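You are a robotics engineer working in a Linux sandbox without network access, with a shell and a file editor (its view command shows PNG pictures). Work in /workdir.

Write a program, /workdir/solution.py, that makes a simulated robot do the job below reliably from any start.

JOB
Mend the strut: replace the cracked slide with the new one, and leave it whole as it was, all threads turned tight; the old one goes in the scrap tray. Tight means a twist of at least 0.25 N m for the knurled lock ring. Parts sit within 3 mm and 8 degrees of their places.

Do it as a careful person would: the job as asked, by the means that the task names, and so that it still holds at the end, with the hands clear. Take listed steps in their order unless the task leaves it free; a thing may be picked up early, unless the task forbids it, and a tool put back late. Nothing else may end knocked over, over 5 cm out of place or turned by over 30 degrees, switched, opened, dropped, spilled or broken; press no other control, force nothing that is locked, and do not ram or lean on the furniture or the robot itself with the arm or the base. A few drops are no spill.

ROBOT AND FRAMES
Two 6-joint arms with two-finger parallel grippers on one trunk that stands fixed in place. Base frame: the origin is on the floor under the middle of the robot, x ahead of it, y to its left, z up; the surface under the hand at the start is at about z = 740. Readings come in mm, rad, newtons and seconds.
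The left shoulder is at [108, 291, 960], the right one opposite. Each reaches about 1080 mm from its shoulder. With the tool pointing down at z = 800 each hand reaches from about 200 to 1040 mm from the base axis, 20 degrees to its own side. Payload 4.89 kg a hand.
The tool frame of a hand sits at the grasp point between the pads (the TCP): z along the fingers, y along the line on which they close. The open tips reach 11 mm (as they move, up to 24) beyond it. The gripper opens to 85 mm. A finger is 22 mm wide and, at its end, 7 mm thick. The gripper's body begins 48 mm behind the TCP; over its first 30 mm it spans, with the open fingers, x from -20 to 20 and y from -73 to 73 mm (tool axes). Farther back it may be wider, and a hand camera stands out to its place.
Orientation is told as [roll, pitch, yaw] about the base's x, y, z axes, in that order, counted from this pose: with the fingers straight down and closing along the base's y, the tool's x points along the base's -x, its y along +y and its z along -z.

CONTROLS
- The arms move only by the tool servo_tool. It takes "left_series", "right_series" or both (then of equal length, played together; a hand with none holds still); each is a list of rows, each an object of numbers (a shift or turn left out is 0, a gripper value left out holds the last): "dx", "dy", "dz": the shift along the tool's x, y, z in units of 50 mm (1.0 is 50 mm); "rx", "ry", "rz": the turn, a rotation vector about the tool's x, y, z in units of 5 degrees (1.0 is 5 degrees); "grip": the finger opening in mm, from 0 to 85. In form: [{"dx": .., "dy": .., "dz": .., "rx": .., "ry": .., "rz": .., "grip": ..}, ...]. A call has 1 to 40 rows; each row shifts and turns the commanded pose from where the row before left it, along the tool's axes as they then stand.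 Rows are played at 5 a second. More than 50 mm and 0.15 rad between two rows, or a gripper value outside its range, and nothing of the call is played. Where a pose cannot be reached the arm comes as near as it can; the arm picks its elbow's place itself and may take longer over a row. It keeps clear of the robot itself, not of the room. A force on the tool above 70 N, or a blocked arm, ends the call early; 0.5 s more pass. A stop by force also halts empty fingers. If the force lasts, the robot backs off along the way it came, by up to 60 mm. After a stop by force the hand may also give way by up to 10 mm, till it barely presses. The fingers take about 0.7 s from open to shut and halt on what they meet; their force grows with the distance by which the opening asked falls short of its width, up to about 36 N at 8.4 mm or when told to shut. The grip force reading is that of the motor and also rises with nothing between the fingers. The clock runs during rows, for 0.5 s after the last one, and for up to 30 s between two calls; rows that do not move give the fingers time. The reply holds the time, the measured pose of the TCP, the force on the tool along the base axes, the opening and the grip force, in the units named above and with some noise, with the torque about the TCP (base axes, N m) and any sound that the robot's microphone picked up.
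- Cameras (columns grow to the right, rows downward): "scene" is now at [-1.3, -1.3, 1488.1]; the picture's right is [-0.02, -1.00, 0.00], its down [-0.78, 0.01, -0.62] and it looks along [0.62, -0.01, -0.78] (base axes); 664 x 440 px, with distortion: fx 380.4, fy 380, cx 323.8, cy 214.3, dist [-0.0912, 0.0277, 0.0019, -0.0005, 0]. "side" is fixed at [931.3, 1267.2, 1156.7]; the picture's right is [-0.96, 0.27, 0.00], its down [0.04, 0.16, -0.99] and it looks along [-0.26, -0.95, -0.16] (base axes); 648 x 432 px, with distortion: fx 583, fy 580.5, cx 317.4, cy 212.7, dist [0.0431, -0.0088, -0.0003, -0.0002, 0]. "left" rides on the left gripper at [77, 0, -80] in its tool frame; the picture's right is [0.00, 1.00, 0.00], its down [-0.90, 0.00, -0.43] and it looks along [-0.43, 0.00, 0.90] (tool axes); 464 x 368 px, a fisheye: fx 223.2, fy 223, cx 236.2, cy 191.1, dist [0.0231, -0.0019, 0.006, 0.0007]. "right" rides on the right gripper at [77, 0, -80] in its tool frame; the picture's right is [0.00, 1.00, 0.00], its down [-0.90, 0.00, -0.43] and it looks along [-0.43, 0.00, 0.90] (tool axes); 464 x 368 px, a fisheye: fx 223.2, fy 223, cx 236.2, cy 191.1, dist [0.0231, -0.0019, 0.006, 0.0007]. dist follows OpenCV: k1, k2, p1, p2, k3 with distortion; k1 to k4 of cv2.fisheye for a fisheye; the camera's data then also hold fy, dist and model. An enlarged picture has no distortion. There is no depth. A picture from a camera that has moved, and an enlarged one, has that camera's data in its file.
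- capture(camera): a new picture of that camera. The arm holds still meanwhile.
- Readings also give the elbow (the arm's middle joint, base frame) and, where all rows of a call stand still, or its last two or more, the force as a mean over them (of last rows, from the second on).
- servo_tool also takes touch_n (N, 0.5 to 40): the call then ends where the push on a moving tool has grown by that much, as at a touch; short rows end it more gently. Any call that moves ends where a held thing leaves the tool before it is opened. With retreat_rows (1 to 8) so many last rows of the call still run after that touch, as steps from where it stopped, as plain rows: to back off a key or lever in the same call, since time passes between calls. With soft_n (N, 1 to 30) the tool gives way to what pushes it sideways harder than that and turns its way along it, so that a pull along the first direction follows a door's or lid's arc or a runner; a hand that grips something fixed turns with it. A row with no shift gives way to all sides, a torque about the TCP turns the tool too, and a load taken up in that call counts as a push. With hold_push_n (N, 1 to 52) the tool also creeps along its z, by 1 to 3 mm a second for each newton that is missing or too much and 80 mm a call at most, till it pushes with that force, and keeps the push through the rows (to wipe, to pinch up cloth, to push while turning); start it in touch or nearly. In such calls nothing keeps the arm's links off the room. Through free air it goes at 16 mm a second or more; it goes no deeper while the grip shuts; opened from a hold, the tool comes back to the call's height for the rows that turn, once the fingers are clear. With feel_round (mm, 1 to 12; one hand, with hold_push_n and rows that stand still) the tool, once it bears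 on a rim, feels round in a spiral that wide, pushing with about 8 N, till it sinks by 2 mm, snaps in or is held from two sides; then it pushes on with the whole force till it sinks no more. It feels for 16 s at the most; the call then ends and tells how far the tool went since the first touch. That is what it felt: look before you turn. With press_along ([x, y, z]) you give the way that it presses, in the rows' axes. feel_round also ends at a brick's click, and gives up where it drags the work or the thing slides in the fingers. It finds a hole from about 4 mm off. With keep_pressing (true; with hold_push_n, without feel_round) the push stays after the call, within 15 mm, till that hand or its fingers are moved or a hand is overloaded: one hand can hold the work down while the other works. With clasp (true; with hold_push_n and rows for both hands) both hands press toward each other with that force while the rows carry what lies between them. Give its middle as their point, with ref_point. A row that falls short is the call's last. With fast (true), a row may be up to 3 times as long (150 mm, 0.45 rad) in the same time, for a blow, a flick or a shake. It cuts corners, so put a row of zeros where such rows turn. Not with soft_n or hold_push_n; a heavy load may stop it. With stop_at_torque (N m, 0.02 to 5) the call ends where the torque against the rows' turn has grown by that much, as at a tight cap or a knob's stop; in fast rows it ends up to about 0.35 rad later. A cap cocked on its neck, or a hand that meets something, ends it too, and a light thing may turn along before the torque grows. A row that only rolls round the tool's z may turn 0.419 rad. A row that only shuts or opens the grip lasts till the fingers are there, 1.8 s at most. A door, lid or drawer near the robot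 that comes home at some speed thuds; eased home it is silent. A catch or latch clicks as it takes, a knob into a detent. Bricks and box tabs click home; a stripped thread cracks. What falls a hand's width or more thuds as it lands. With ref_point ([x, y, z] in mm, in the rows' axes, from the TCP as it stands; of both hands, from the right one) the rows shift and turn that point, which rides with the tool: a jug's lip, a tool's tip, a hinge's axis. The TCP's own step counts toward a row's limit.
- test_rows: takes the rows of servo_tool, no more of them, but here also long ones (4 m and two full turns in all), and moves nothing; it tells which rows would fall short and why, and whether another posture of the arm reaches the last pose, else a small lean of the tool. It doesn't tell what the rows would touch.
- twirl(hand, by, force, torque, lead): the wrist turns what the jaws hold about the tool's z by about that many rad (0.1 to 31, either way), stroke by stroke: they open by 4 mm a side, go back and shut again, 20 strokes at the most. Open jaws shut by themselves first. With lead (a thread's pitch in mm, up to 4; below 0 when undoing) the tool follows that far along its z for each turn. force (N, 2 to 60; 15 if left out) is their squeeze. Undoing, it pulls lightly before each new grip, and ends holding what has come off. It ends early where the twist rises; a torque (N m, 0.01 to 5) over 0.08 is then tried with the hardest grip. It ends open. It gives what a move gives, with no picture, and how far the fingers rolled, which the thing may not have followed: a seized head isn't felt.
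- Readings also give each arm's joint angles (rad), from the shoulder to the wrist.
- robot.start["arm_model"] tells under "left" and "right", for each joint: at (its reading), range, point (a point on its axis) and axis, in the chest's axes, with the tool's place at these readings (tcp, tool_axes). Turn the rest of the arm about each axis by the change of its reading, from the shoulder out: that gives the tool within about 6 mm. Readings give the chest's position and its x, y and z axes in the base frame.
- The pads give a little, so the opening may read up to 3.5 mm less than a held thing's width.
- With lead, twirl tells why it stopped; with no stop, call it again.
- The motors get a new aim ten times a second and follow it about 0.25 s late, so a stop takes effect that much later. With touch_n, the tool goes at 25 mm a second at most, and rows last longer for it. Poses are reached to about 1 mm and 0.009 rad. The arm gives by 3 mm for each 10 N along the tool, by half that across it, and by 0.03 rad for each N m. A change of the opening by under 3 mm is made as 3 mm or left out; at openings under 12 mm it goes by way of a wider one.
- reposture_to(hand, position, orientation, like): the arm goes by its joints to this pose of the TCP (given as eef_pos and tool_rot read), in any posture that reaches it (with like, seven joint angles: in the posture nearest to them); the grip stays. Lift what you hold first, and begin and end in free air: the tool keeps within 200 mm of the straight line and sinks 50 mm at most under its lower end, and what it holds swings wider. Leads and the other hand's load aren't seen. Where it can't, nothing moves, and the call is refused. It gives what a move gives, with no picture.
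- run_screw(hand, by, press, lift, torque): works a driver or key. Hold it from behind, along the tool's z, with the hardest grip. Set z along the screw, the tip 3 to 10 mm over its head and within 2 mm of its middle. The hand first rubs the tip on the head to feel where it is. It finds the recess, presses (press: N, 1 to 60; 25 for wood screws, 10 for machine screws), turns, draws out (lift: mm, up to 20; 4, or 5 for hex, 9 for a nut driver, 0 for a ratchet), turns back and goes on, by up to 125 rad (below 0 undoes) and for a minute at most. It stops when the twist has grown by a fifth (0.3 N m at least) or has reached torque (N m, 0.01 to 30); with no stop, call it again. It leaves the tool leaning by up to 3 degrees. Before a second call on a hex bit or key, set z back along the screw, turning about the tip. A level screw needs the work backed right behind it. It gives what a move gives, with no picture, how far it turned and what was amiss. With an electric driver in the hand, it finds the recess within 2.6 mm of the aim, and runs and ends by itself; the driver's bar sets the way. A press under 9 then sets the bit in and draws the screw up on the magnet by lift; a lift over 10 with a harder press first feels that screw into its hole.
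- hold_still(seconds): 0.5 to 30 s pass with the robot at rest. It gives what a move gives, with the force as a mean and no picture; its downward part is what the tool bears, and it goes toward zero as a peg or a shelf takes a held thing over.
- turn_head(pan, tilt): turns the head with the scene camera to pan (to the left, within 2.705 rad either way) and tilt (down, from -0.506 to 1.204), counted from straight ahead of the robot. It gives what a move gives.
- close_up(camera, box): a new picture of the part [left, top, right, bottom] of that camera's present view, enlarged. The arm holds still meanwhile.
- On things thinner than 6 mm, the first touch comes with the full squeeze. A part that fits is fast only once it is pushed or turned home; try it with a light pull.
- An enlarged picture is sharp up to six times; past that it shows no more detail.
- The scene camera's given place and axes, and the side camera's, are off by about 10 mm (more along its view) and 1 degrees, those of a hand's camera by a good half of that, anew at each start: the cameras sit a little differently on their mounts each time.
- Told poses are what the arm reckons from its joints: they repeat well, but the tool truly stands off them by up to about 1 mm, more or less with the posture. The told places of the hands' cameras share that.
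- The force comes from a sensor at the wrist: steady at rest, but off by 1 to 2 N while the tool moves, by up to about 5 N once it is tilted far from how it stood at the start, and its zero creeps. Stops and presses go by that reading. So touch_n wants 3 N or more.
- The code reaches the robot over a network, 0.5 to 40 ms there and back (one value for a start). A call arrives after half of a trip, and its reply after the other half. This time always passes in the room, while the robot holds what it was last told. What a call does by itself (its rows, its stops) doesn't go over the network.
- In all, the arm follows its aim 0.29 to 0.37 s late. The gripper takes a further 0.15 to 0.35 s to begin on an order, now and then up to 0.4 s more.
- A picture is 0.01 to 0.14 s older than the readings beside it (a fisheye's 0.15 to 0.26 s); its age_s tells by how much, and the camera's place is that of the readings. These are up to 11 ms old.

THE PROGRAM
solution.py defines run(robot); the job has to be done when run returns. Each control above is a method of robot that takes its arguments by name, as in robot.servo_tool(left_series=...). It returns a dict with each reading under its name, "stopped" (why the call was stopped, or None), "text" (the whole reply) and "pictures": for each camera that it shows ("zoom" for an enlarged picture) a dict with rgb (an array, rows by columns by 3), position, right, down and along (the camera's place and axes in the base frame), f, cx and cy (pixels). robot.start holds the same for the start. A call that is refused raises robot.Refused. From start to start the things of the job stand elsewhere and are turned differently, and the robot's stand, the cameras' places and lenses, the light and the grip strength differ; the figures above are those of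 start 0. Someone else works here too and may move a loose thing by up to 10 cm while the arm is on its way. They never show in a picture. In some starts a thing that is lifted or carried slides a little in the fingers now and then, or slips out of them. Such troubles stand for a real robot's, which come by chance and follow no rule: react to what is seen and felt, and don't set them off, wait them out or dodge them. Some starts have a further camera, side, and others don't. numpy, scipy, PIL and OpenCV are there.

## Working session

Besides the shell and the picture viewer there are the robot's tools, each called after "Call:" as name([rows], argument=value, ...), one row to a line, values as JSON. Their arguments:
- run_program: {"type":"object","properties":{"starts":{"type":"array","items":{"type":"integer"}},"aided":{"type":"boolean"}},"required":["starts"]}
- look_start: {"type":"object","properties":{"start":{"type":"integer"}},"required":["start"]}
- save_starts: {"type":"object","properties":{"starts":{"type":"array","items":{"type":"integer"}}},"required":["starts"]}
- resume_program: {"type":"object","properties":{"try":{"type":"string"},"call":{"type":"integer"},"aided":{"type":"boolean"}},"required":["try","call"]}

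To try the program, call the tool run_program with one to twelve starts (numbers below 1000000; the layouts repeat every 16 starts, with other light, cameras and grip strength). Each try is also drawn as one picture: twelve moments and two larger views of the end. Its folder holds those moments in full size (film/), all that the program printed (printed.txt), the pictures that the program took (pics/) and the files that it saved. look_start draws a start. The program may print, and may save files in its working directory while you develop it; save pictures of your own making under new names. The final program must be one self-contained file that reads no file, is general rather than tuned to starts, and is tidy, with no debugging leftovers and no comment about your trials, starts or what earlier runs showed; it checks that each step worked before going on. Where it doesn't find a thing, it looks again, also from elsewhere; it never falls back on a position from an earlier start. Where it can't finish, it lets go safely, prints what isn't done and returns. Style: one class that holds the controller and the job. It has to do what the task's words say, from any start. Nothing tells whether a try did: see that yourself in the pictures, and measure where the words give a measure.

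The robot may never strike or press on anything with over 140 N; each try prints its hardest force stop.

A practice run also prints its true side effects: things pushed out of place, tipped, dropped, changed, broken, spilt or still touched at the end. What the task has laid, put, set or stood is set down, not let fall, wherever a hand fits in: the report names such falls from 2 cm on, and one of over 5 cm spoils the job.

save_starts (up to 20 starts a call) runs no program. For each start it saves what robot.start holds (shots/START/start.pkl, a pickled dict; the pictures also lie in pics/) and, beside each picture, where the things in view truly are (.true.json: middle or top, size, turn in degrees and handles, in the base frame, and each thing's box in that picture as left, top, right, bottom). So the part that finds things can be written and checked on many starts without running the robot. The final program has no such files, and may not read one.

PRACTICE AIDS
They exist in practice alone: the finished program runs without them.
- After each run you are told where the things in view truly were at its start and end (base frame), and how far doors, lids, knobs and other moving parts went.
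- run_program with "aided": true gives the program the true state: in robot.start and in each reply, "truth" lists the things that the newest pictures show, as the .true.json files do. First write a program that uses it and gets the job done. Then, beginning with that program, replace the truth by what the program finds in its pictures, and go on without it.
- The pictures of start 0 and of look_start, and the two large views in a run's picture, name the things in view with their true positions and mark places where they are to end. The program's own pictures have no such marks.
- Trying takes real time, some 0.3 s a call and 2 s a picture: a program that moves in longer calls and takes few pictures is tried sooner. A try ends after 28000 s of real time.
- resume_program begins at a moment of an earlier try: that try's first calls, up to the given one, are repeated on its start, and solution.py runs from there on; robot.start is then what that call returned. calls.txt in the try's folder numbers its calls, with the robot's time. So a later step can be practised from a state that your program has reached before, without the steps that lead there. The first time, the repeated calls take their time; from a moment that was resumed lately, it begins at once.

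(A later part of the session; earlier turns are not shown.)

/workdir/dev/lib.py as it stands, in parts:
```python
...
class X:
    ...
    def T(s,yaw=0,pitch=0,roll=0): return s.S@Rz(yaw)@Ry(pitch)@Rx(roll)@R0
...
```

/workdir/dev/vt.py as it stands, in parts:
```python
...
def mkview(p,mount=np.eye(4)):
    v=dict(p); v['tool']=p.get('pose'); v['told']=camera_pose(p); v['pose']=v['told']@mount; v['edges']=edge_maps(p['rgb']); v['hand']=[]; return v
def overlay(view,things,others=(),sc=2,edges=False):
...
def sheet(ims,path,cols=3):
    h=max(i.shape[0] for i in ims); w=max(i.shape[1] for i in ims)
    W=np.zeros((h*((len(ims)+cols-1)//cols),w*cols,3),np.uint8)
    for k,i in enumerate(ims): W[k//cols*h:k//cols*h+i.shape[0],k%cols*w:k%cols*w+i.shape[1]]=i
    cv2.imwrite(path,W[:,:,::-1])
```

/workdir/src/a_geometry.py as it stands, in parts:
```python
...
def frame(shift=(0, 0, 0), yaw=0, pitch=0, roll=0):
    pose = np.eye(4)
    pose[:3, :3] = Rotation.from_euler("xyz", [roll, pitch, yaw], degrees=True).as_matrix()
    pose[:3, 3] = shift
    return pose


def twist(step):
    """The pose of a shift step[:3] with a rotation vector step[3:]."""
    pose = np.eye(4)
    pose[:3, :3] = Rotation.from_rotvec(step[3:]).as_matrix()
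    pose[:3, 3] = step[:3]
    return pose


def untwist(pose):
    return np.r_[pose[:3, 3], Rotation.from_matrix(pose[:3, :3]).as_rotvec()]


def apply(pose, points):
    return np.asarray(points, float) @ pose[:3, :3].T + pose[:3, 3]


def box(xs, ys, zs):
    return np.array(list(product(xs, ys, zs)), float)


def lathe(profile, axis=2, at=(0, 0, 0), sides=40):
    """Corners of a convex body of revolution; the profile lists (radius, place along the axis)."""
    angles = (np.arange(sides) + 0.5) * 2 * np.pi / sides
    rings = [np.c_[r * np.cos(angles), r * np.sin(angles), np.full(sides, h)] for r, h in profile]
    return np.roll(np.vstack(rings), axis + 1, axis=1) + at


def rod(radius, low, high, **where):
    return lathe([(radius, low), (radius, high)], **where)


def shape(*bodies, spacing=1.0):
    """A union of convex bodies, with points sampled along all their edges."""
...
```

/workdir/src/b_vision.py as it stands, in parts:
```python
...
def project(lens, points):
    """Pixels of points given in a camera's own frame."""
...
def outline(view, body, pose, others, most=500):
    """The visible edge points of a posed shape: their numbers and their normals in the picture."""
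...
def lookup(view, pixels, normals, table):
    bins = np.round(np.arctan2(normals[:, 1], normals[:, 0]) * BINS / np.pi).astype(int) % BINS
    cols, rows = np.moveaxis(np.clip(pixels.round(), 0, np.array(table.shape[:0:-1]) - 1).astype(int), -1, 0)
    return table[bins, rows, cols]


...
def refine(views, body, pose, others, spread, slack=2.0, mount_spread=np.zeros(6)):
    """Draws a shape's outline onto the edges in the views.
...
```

View /workdir/view/a.png

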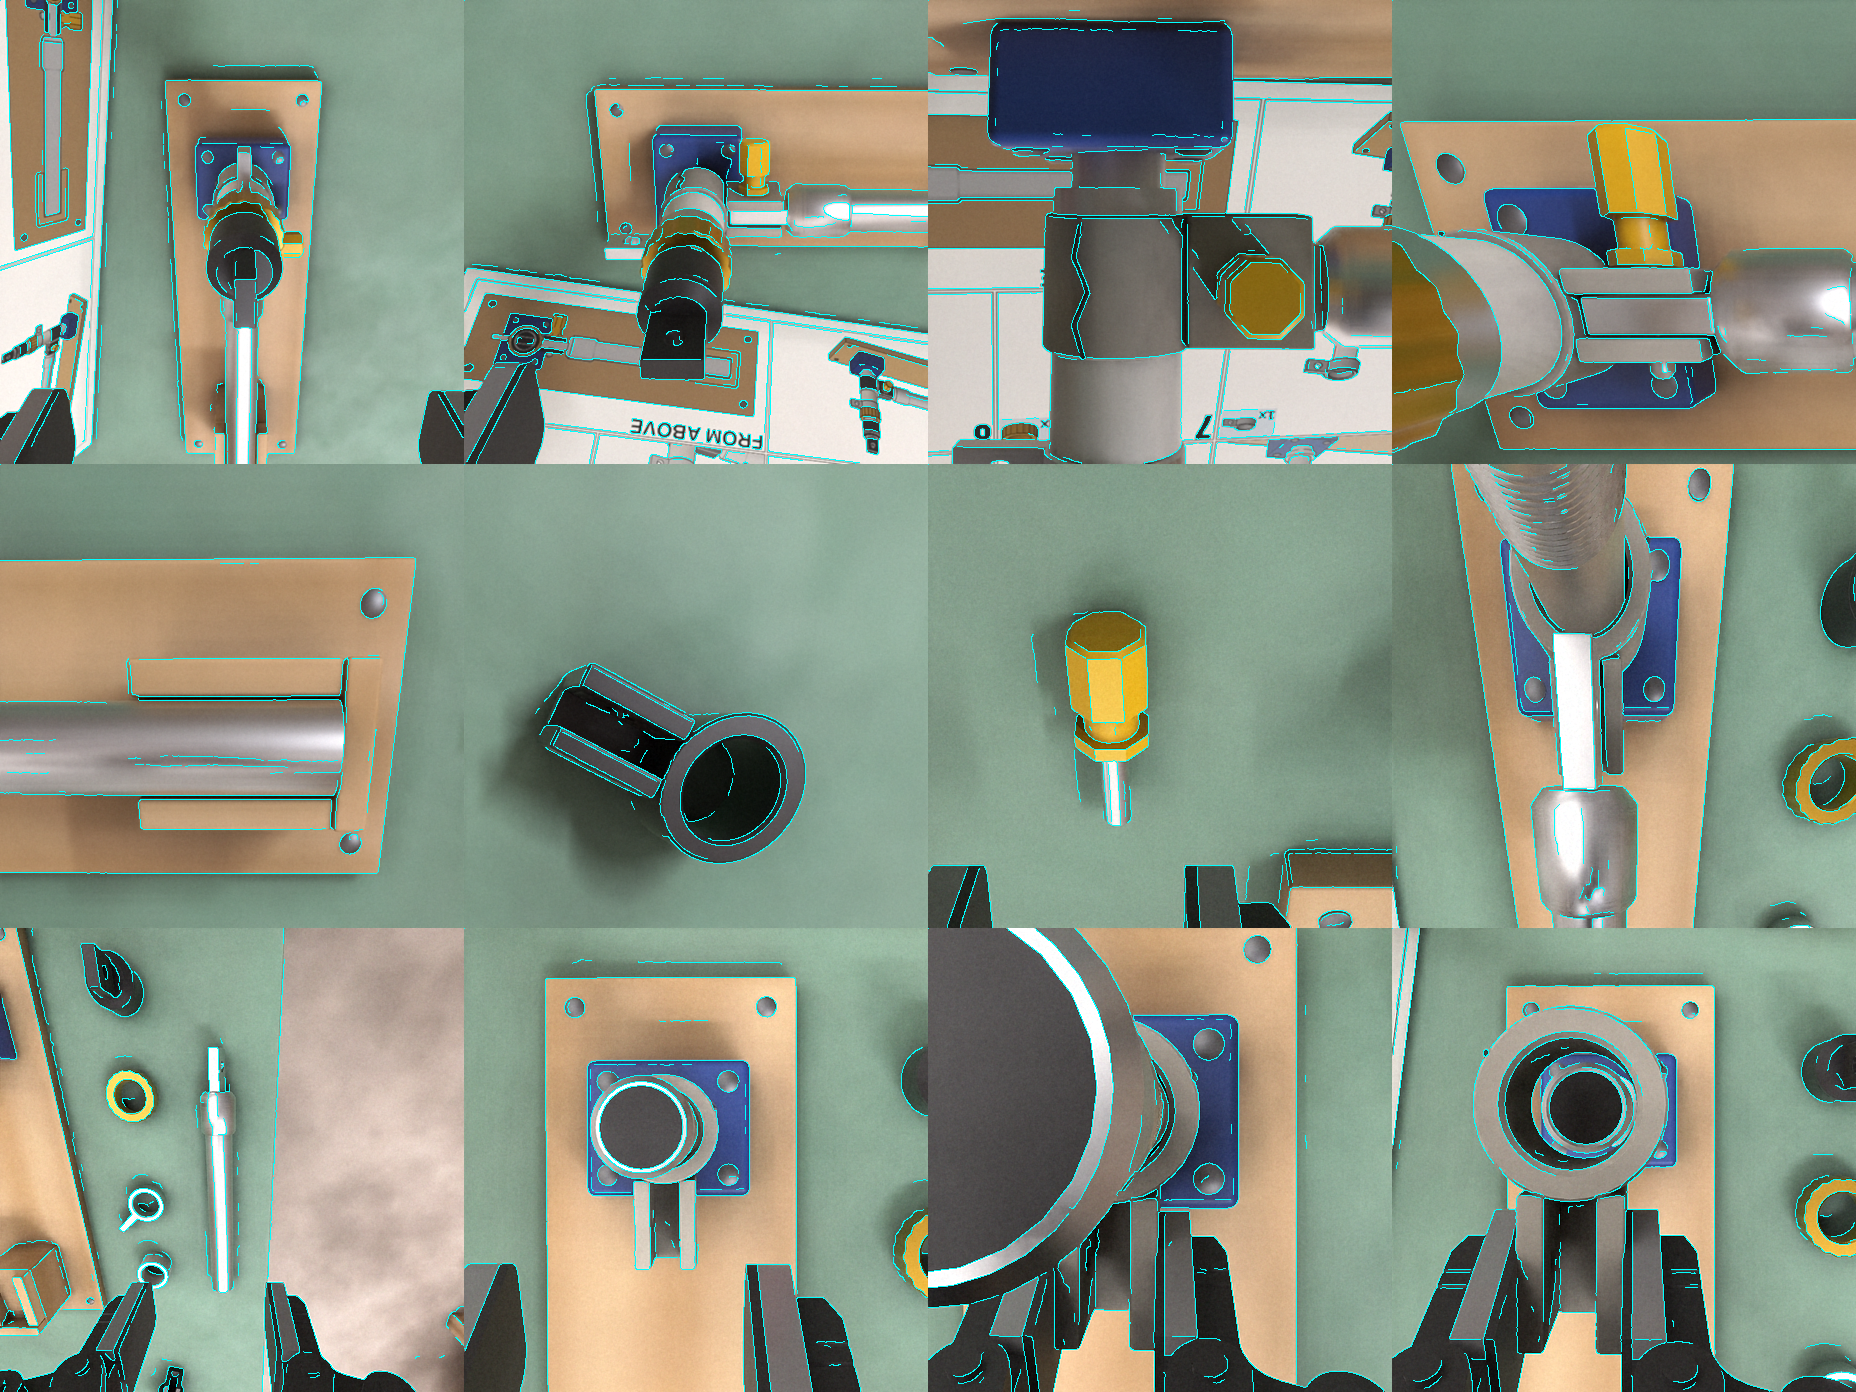

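```bash
cd /workdir; cat > dev/dims.py <<'E'
# per-body bounds fit (dev only)
def fit_dims(groups, iters=8, slack=3.0, prior=2.0):
    """groups: list of dict(views, items=[(name, pose, spread)], mountkey). BODIES[name]=list of corner arrays"""
    names=sorted({n for g in groups for n,_,_ in g['items']})
    col={}; k=0
    for n in names:
        for j in range(len(BODIES[n])): col[n,j]=k; k+=6
    for g in groups:
        if ('m',g['mountkey']) not in col: col['m',g['mountkey']]=k; k+=6
    for gi,g in enumerate(groups):
        for ii in range(len(g['items'])): col['p',gi,ii]=k; k+=6
        for vi in range(len(g['views'])): col['v',gi,vi]=k; k+=6
    N=k; sc=np.full(N,prior); x=np.zeros(N)
    for key,c in col.items():
        if key[0]=='m': sc[c:c+6]=[5,5,5,.015,.015,.015]
        if key[0]=='v': sc[c:c+6]=[.2,.2,.2,.001,.001,.001]
        if key[0]=='p': sc[c:c+6]=np.maximum(groups[key[1]]['items'][key[2]][2],1e-6)
    def cur(n,j):
        c=BODIES[n][j]; lo,hi=c.min(0),c.max(0); f=(c-lo)/(hi-lo); d=x[col[n,j]:col[n,j]+6]
        return c+d[:3]*(1-f)+d[3:]*f
    for width in np.geomspace(slack,.25,iters):
        S={n:[shape(cur(n,j),spacing=.7) for j in range(len(BODIES[n]))] for n in names}
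        A=np.eye(N); b=-x/sc; info=np.zeros(N)
        for gi,g in enumerate(groups):
            cm=col['m',g['mountkey']]
            P=[it[1]@twist(x[col['p',gi,ii]:col['p',gi,ii]+6]) for ii,it in enumerate(g['items'])]
            allb=[(s,P[ii]) for ii,it in enumerate(g['items']) for s in S[it[0]]]
            g['things']=allb
            for vi,v in enumerate(g['views']):
                cv=col['v',gi,vi]
                v['pose']=v['told']@twist(x[cm:cm+6]+x[cv:cv+6])
                for ii,it in enumerate(g['items']):
                    for j,s in enumerate(S[it[0]]):
                        idx,nr=outline(v,s,P[ii],[t for t in allb if t[0] is not s],150)
                        if not len(idx): continue
                        tc=inv(v['pose'])@P[ii]; own=s.points[idx]; pts=apply(tc,own); px=project(v,pts)
                        fo=v['edges'][0][lookup(v,px,nr,v['edges'][2])]; pm=v['f']/norm(pts,axis=1)
                        miss=norm(fo-px,axis=1)/np.maximum(width*pm,1.2); w=np.exp(-.25*miss**2)/np.maximum(.6*pm,2)
                        pull=np.stack([((project(v,pts+.01*e)-px)*nr).sum(1)/.01 for e in np.eye(3)],1); op=pull@tc[:3,:3]
                        c=s.solids[0].corners; f=(own-c.min(0))/np.ptp(c,axis=0)
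                        cam=np.c_[-pull,-np.cross(pts,pull)]
                        rows=np.c_[op*(1-f),op*f,op,np.cross(own,op),cam,cam]
                        cs=np.r_[col[it[0],j]+np.arange(6),col['p',gi,ii]+np.arange(6),cm+np.arange(6),cv+np.arange(6)]
                        rows*=sc[cs]*w[:,None]
                        A[np.ix_(cs,cs)]+=rows.T@rows; b[cs]+=rows.T@(w*((fo-px)*nr).sum(1))
        x+=sc*np.linalg.solve(A,b)
    sd=sc*np.sqrt(np.diag(inv(A)))
    for n in names:
        for j in range(len(BODIES[n])):
            c=cur(n,j); s=sd[col[n,j]:col[n,j]+6]; lo,hi=c.min(0),c.max(0)
            f=lambda v,s:f'{v:.1f}'+('' if s<.35 else '?' if s<1.2 else '??')
            print(n,j,'  '.join(f'{f(lo[a],s[a])}..{f(hi[a],s[a+3])}' for a in range(3)))
    for key,c in col.items():
        if key[0]=='m': print(key,x[c:c+3],np.degrees(x[c+3:c+6]))
        if key[0]=='p' and sc[c:c+6].max()>1e-5: print(groups[key[1]]['items'][key[2]][0],key[1],x[c:c+3],np.degrees(x[c+3:c+6]))
E
cat > dev/t2.py <<'E'
exec(open('dev/vt.py').read()); exec(open('dev/dims.py').read())
O8=1/np.cos(np.pi/8)
BODIES=dict(
 stand=[box((-65,255),(-50,50),(0,12)),box((-25,25),(-30,30),(12,36)),rod(11,36,162),rod(14,46,52),
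        box((180,232),(12,20),(12,72)),box((180,232),(-20,-12),(12,72)),box((232,240),(-20,20),(12,72)),
        *[rod(4,12,12.3,at=(x,y,0)) for x in(-53,243) for y in(-38,38)],*[rod(4,36,36.3,at=(x,y,0)) for x in(-17,17) for y in(-22,22)]],
 slide=[rod(16,0,30),box((16,45),(4.6,9.6),(0,30)),box((16,45),(-9.6,-4.6),(0,30))],
 spacer=[rod(14.7,0,22)],
 collar=[rod(15,0,14),box((-37,-15),(-3,3),(0,14))],
 ring=[rod(18.6,0,16)],
 cap=[rod(15.3,0,34),box((-10,10),(-4.5,4.5),(34,54))],
 tube=[box((-12,17),(-4,4),(-10,10)),lathe([(11,17),(14,21),(14,42),(11,46)],axis=0),rod(11,46,200,axis=0)],
 pin=[rod(3,-14.5,10,axis=1),rod(7.5*O8,10,13,axis=1,sides=8),rod(5,13,19.5,axis=1),rod(7.5*O8,19.5,36.5,axis=1,sides=8)])
SEAT=dict(stand=(0,0,0),slide=(0,0,52),spacer=(0,0,82),collar=(0,0,104),ring=(0,0,118),cap=(0,0,140),tube=(30,0,68),pin=(30,0,68))
sh=pickle.load(open('runs/003_start1/shots.pkl','rb'))
V=[mkview(p) for p in sh if 'box' in p][:11]
S=frame((680,-195,740))
whole=shape(*[c+SEAT[n] for n in BODIES for c in BODIES[n]])
import time; t=time.time()
P,M=refine(V,whole,S,[],np.array([.3,.3,.3,0,0,.003]),slack=6,mount_spread=np.array([5,5,5,.015,.015,.015])); print(time.time()-t)
print(untwist(inv(S)@P),untwist(M))
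for v in V: v['told']=v['told']@M
z=np.zeros(6)
G=[dict(views=V,mountkey=1,items=[(n,S@frame(SEAT[n]),np.array([.2,.2,.2,0,0,.003]) if n=='stand' else np.array([0,0,0,.1,0,.1]) if n=='pin' else z) for n in BODIES])]
fit_dims(G,slack=4,prior=3)
sheet([overlay(v,G[0]['things'],sc=1) for v in V],'view/a.png',4)
E
python3 dev/t2.py
```

```text
0.3558957576751709
[-0.83  0.79 -1.04  0.    0.    0.01] [-4.06 -6.73 -3.19 -0.   -0.   -0.01]<string>:23: RuntimeWarning: invalid value encountered in divide
Traceback (most recent call last):
  File "/workdir/dev/t2.py", line 25, in <module>
    fit_dims(G,slack=4,prior=3)
    ~~~~~~~~^^^^^^^^^^^^^^^^^^^
  File "<string>", line 22, in fit_dims
  File "<string>", line 64, in shape
  File "scipy/spatial/_qhull.pyx", line 2492, in scipy.spatial._qhull.ConvexHull.__init__
  File "scipy/spatial/_qhull.pyx", line 284, in scipy.spatial._qhull._Qhull.__init__
ValueError: Points cannot contain NaN
```

View /workdir/view/a.png

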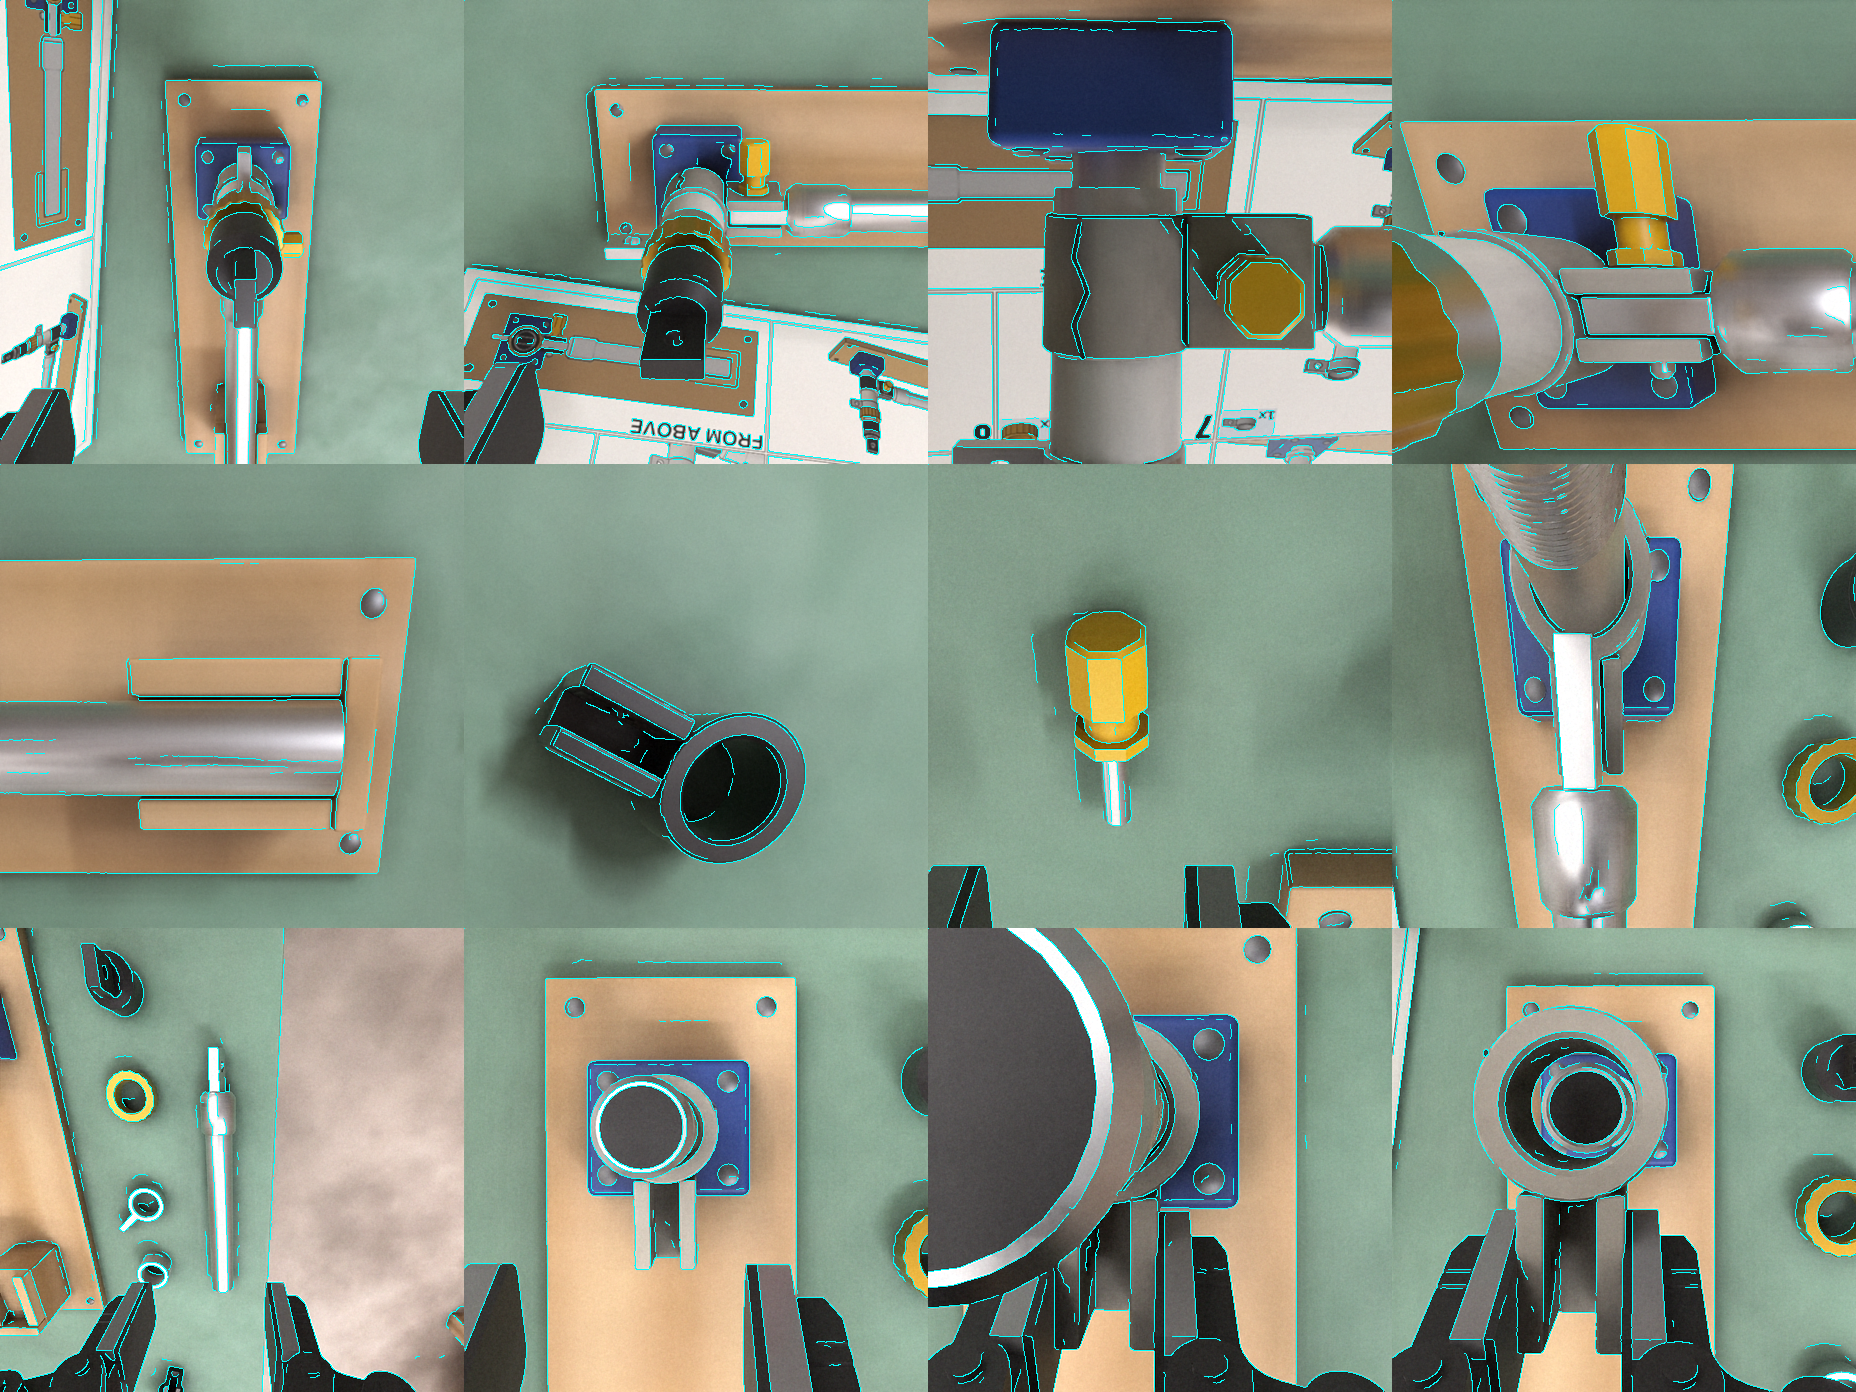

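```bash
cd /workdir; sed -i 's/sc=np.full(N,prior)/sc=np.full(N,float(prior))/' dev/dims.py; time python3 dev/t2.py
```

```text
0.33331894874572754
[-0.83  0.79 -1.04  0.    0.    0.01] [-4.06 -6.73 -3.19 -0.   -0.   -0.01]
cap 0 -15.7..15.1  -14.1..16.8  0.6..37.5?
cap 1 -10.2..9.5  -2.3..5.1  39.0?..54.0?
collar 0 -16.5..15.5  -14.9..16.9  -0.4..14.0??
collar 1 -36.9..-16.3  -1.7..4.1  -0.3..13.4
pin 0 -3.5?..2.4?  -13.9..10.0??  -2.8??..0.7??
pin 1 -7.9..6.9  10.6..14.4  -6.5?..6.6
pin 2 -5.1..5.5  11.2..21.2  -5.8?..7.8?
pin 3 -7.9..7.0  21.2..37.0  -7.6..7.3
ring 0 -19.1..18.4  -17.2..19.3  -0.3..15.5
slide 0 -17.5..16.8  -15.9..18.2  -0.7..29.1
slide 1 15.8..43.9  4.9..10.8  -0.9..28.2
slide 2 16.0..43.8  -8.5..-3.4  -0.0??..28.3
spacer 0 -15.4..14.6  -14.0..16.1  -0.1..22.0??
stand 0 -60.5..254.2?  -49.0..51.2  9.4?..10.9
stand 1 -24.8..23.9  -28.2..30.8  11.4..37.0
stand 2 -11.7?..10.7  -10.9??..11.0??  36.0??..162.0??
stand 3 -16.2..15.0  -23.1?..16.5?  45.2..56.1?
stand 4 181.2?..232.0??  12.5..21.2  12.0??..68.7?
stand 5 181.5?..232.0?  -18.9..-11.1  11.0??..68.1?
stand 6 233.1?..241.1?  -24.5?..21.1?  12.6??..69.4?
stand 7 -52.6?..-52.6?  -42.0??..-35.5?  10.6?..12.8?
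stand 8 -53.4?..-46.6?  34.4?..42.0?  19.6?..20.0?
stand 9 243.4??..243.8??  -40.4??..-34.4??  9.4??..16.4??
stand 10 242.0??..245.8?  35.3?..42.4?  11.8??..16.3??
stand 11 -21.0??..-13.0??  -26.0??..-18.0??  36.0??..36.3??
stand 12 -21.7..-13.8  19.6..27.2  37.2..37.3
stand 13 13.0??..21.0??  -26.0??..-18.0??  36.0??..36.3??
stand 14 13.0??..21.0??  18.0??..26.0??  36.0??..36.3??
tube 0 -12.1..16.5  -2.7..4.8  -10.2..9.4
tube 1 16.8..50.3?  -12.5..14.7  -14.0..13.6
tube 2 46.0??..201.8?  -9.5..12.5  -8.5?..10.7?
('m', 1) [ 1.94  1.48 -0.4 ] [ 0.25 -0.46  0.14]
stand 0 [0.06 0.01 0.1 ] [-0.   -0.    0.05]
pin 0 [-0.  0. -0.] [-2.9  -0.    0.01]
real	0m9.676s
user	0m9.648s
sys	0m0.353s
```

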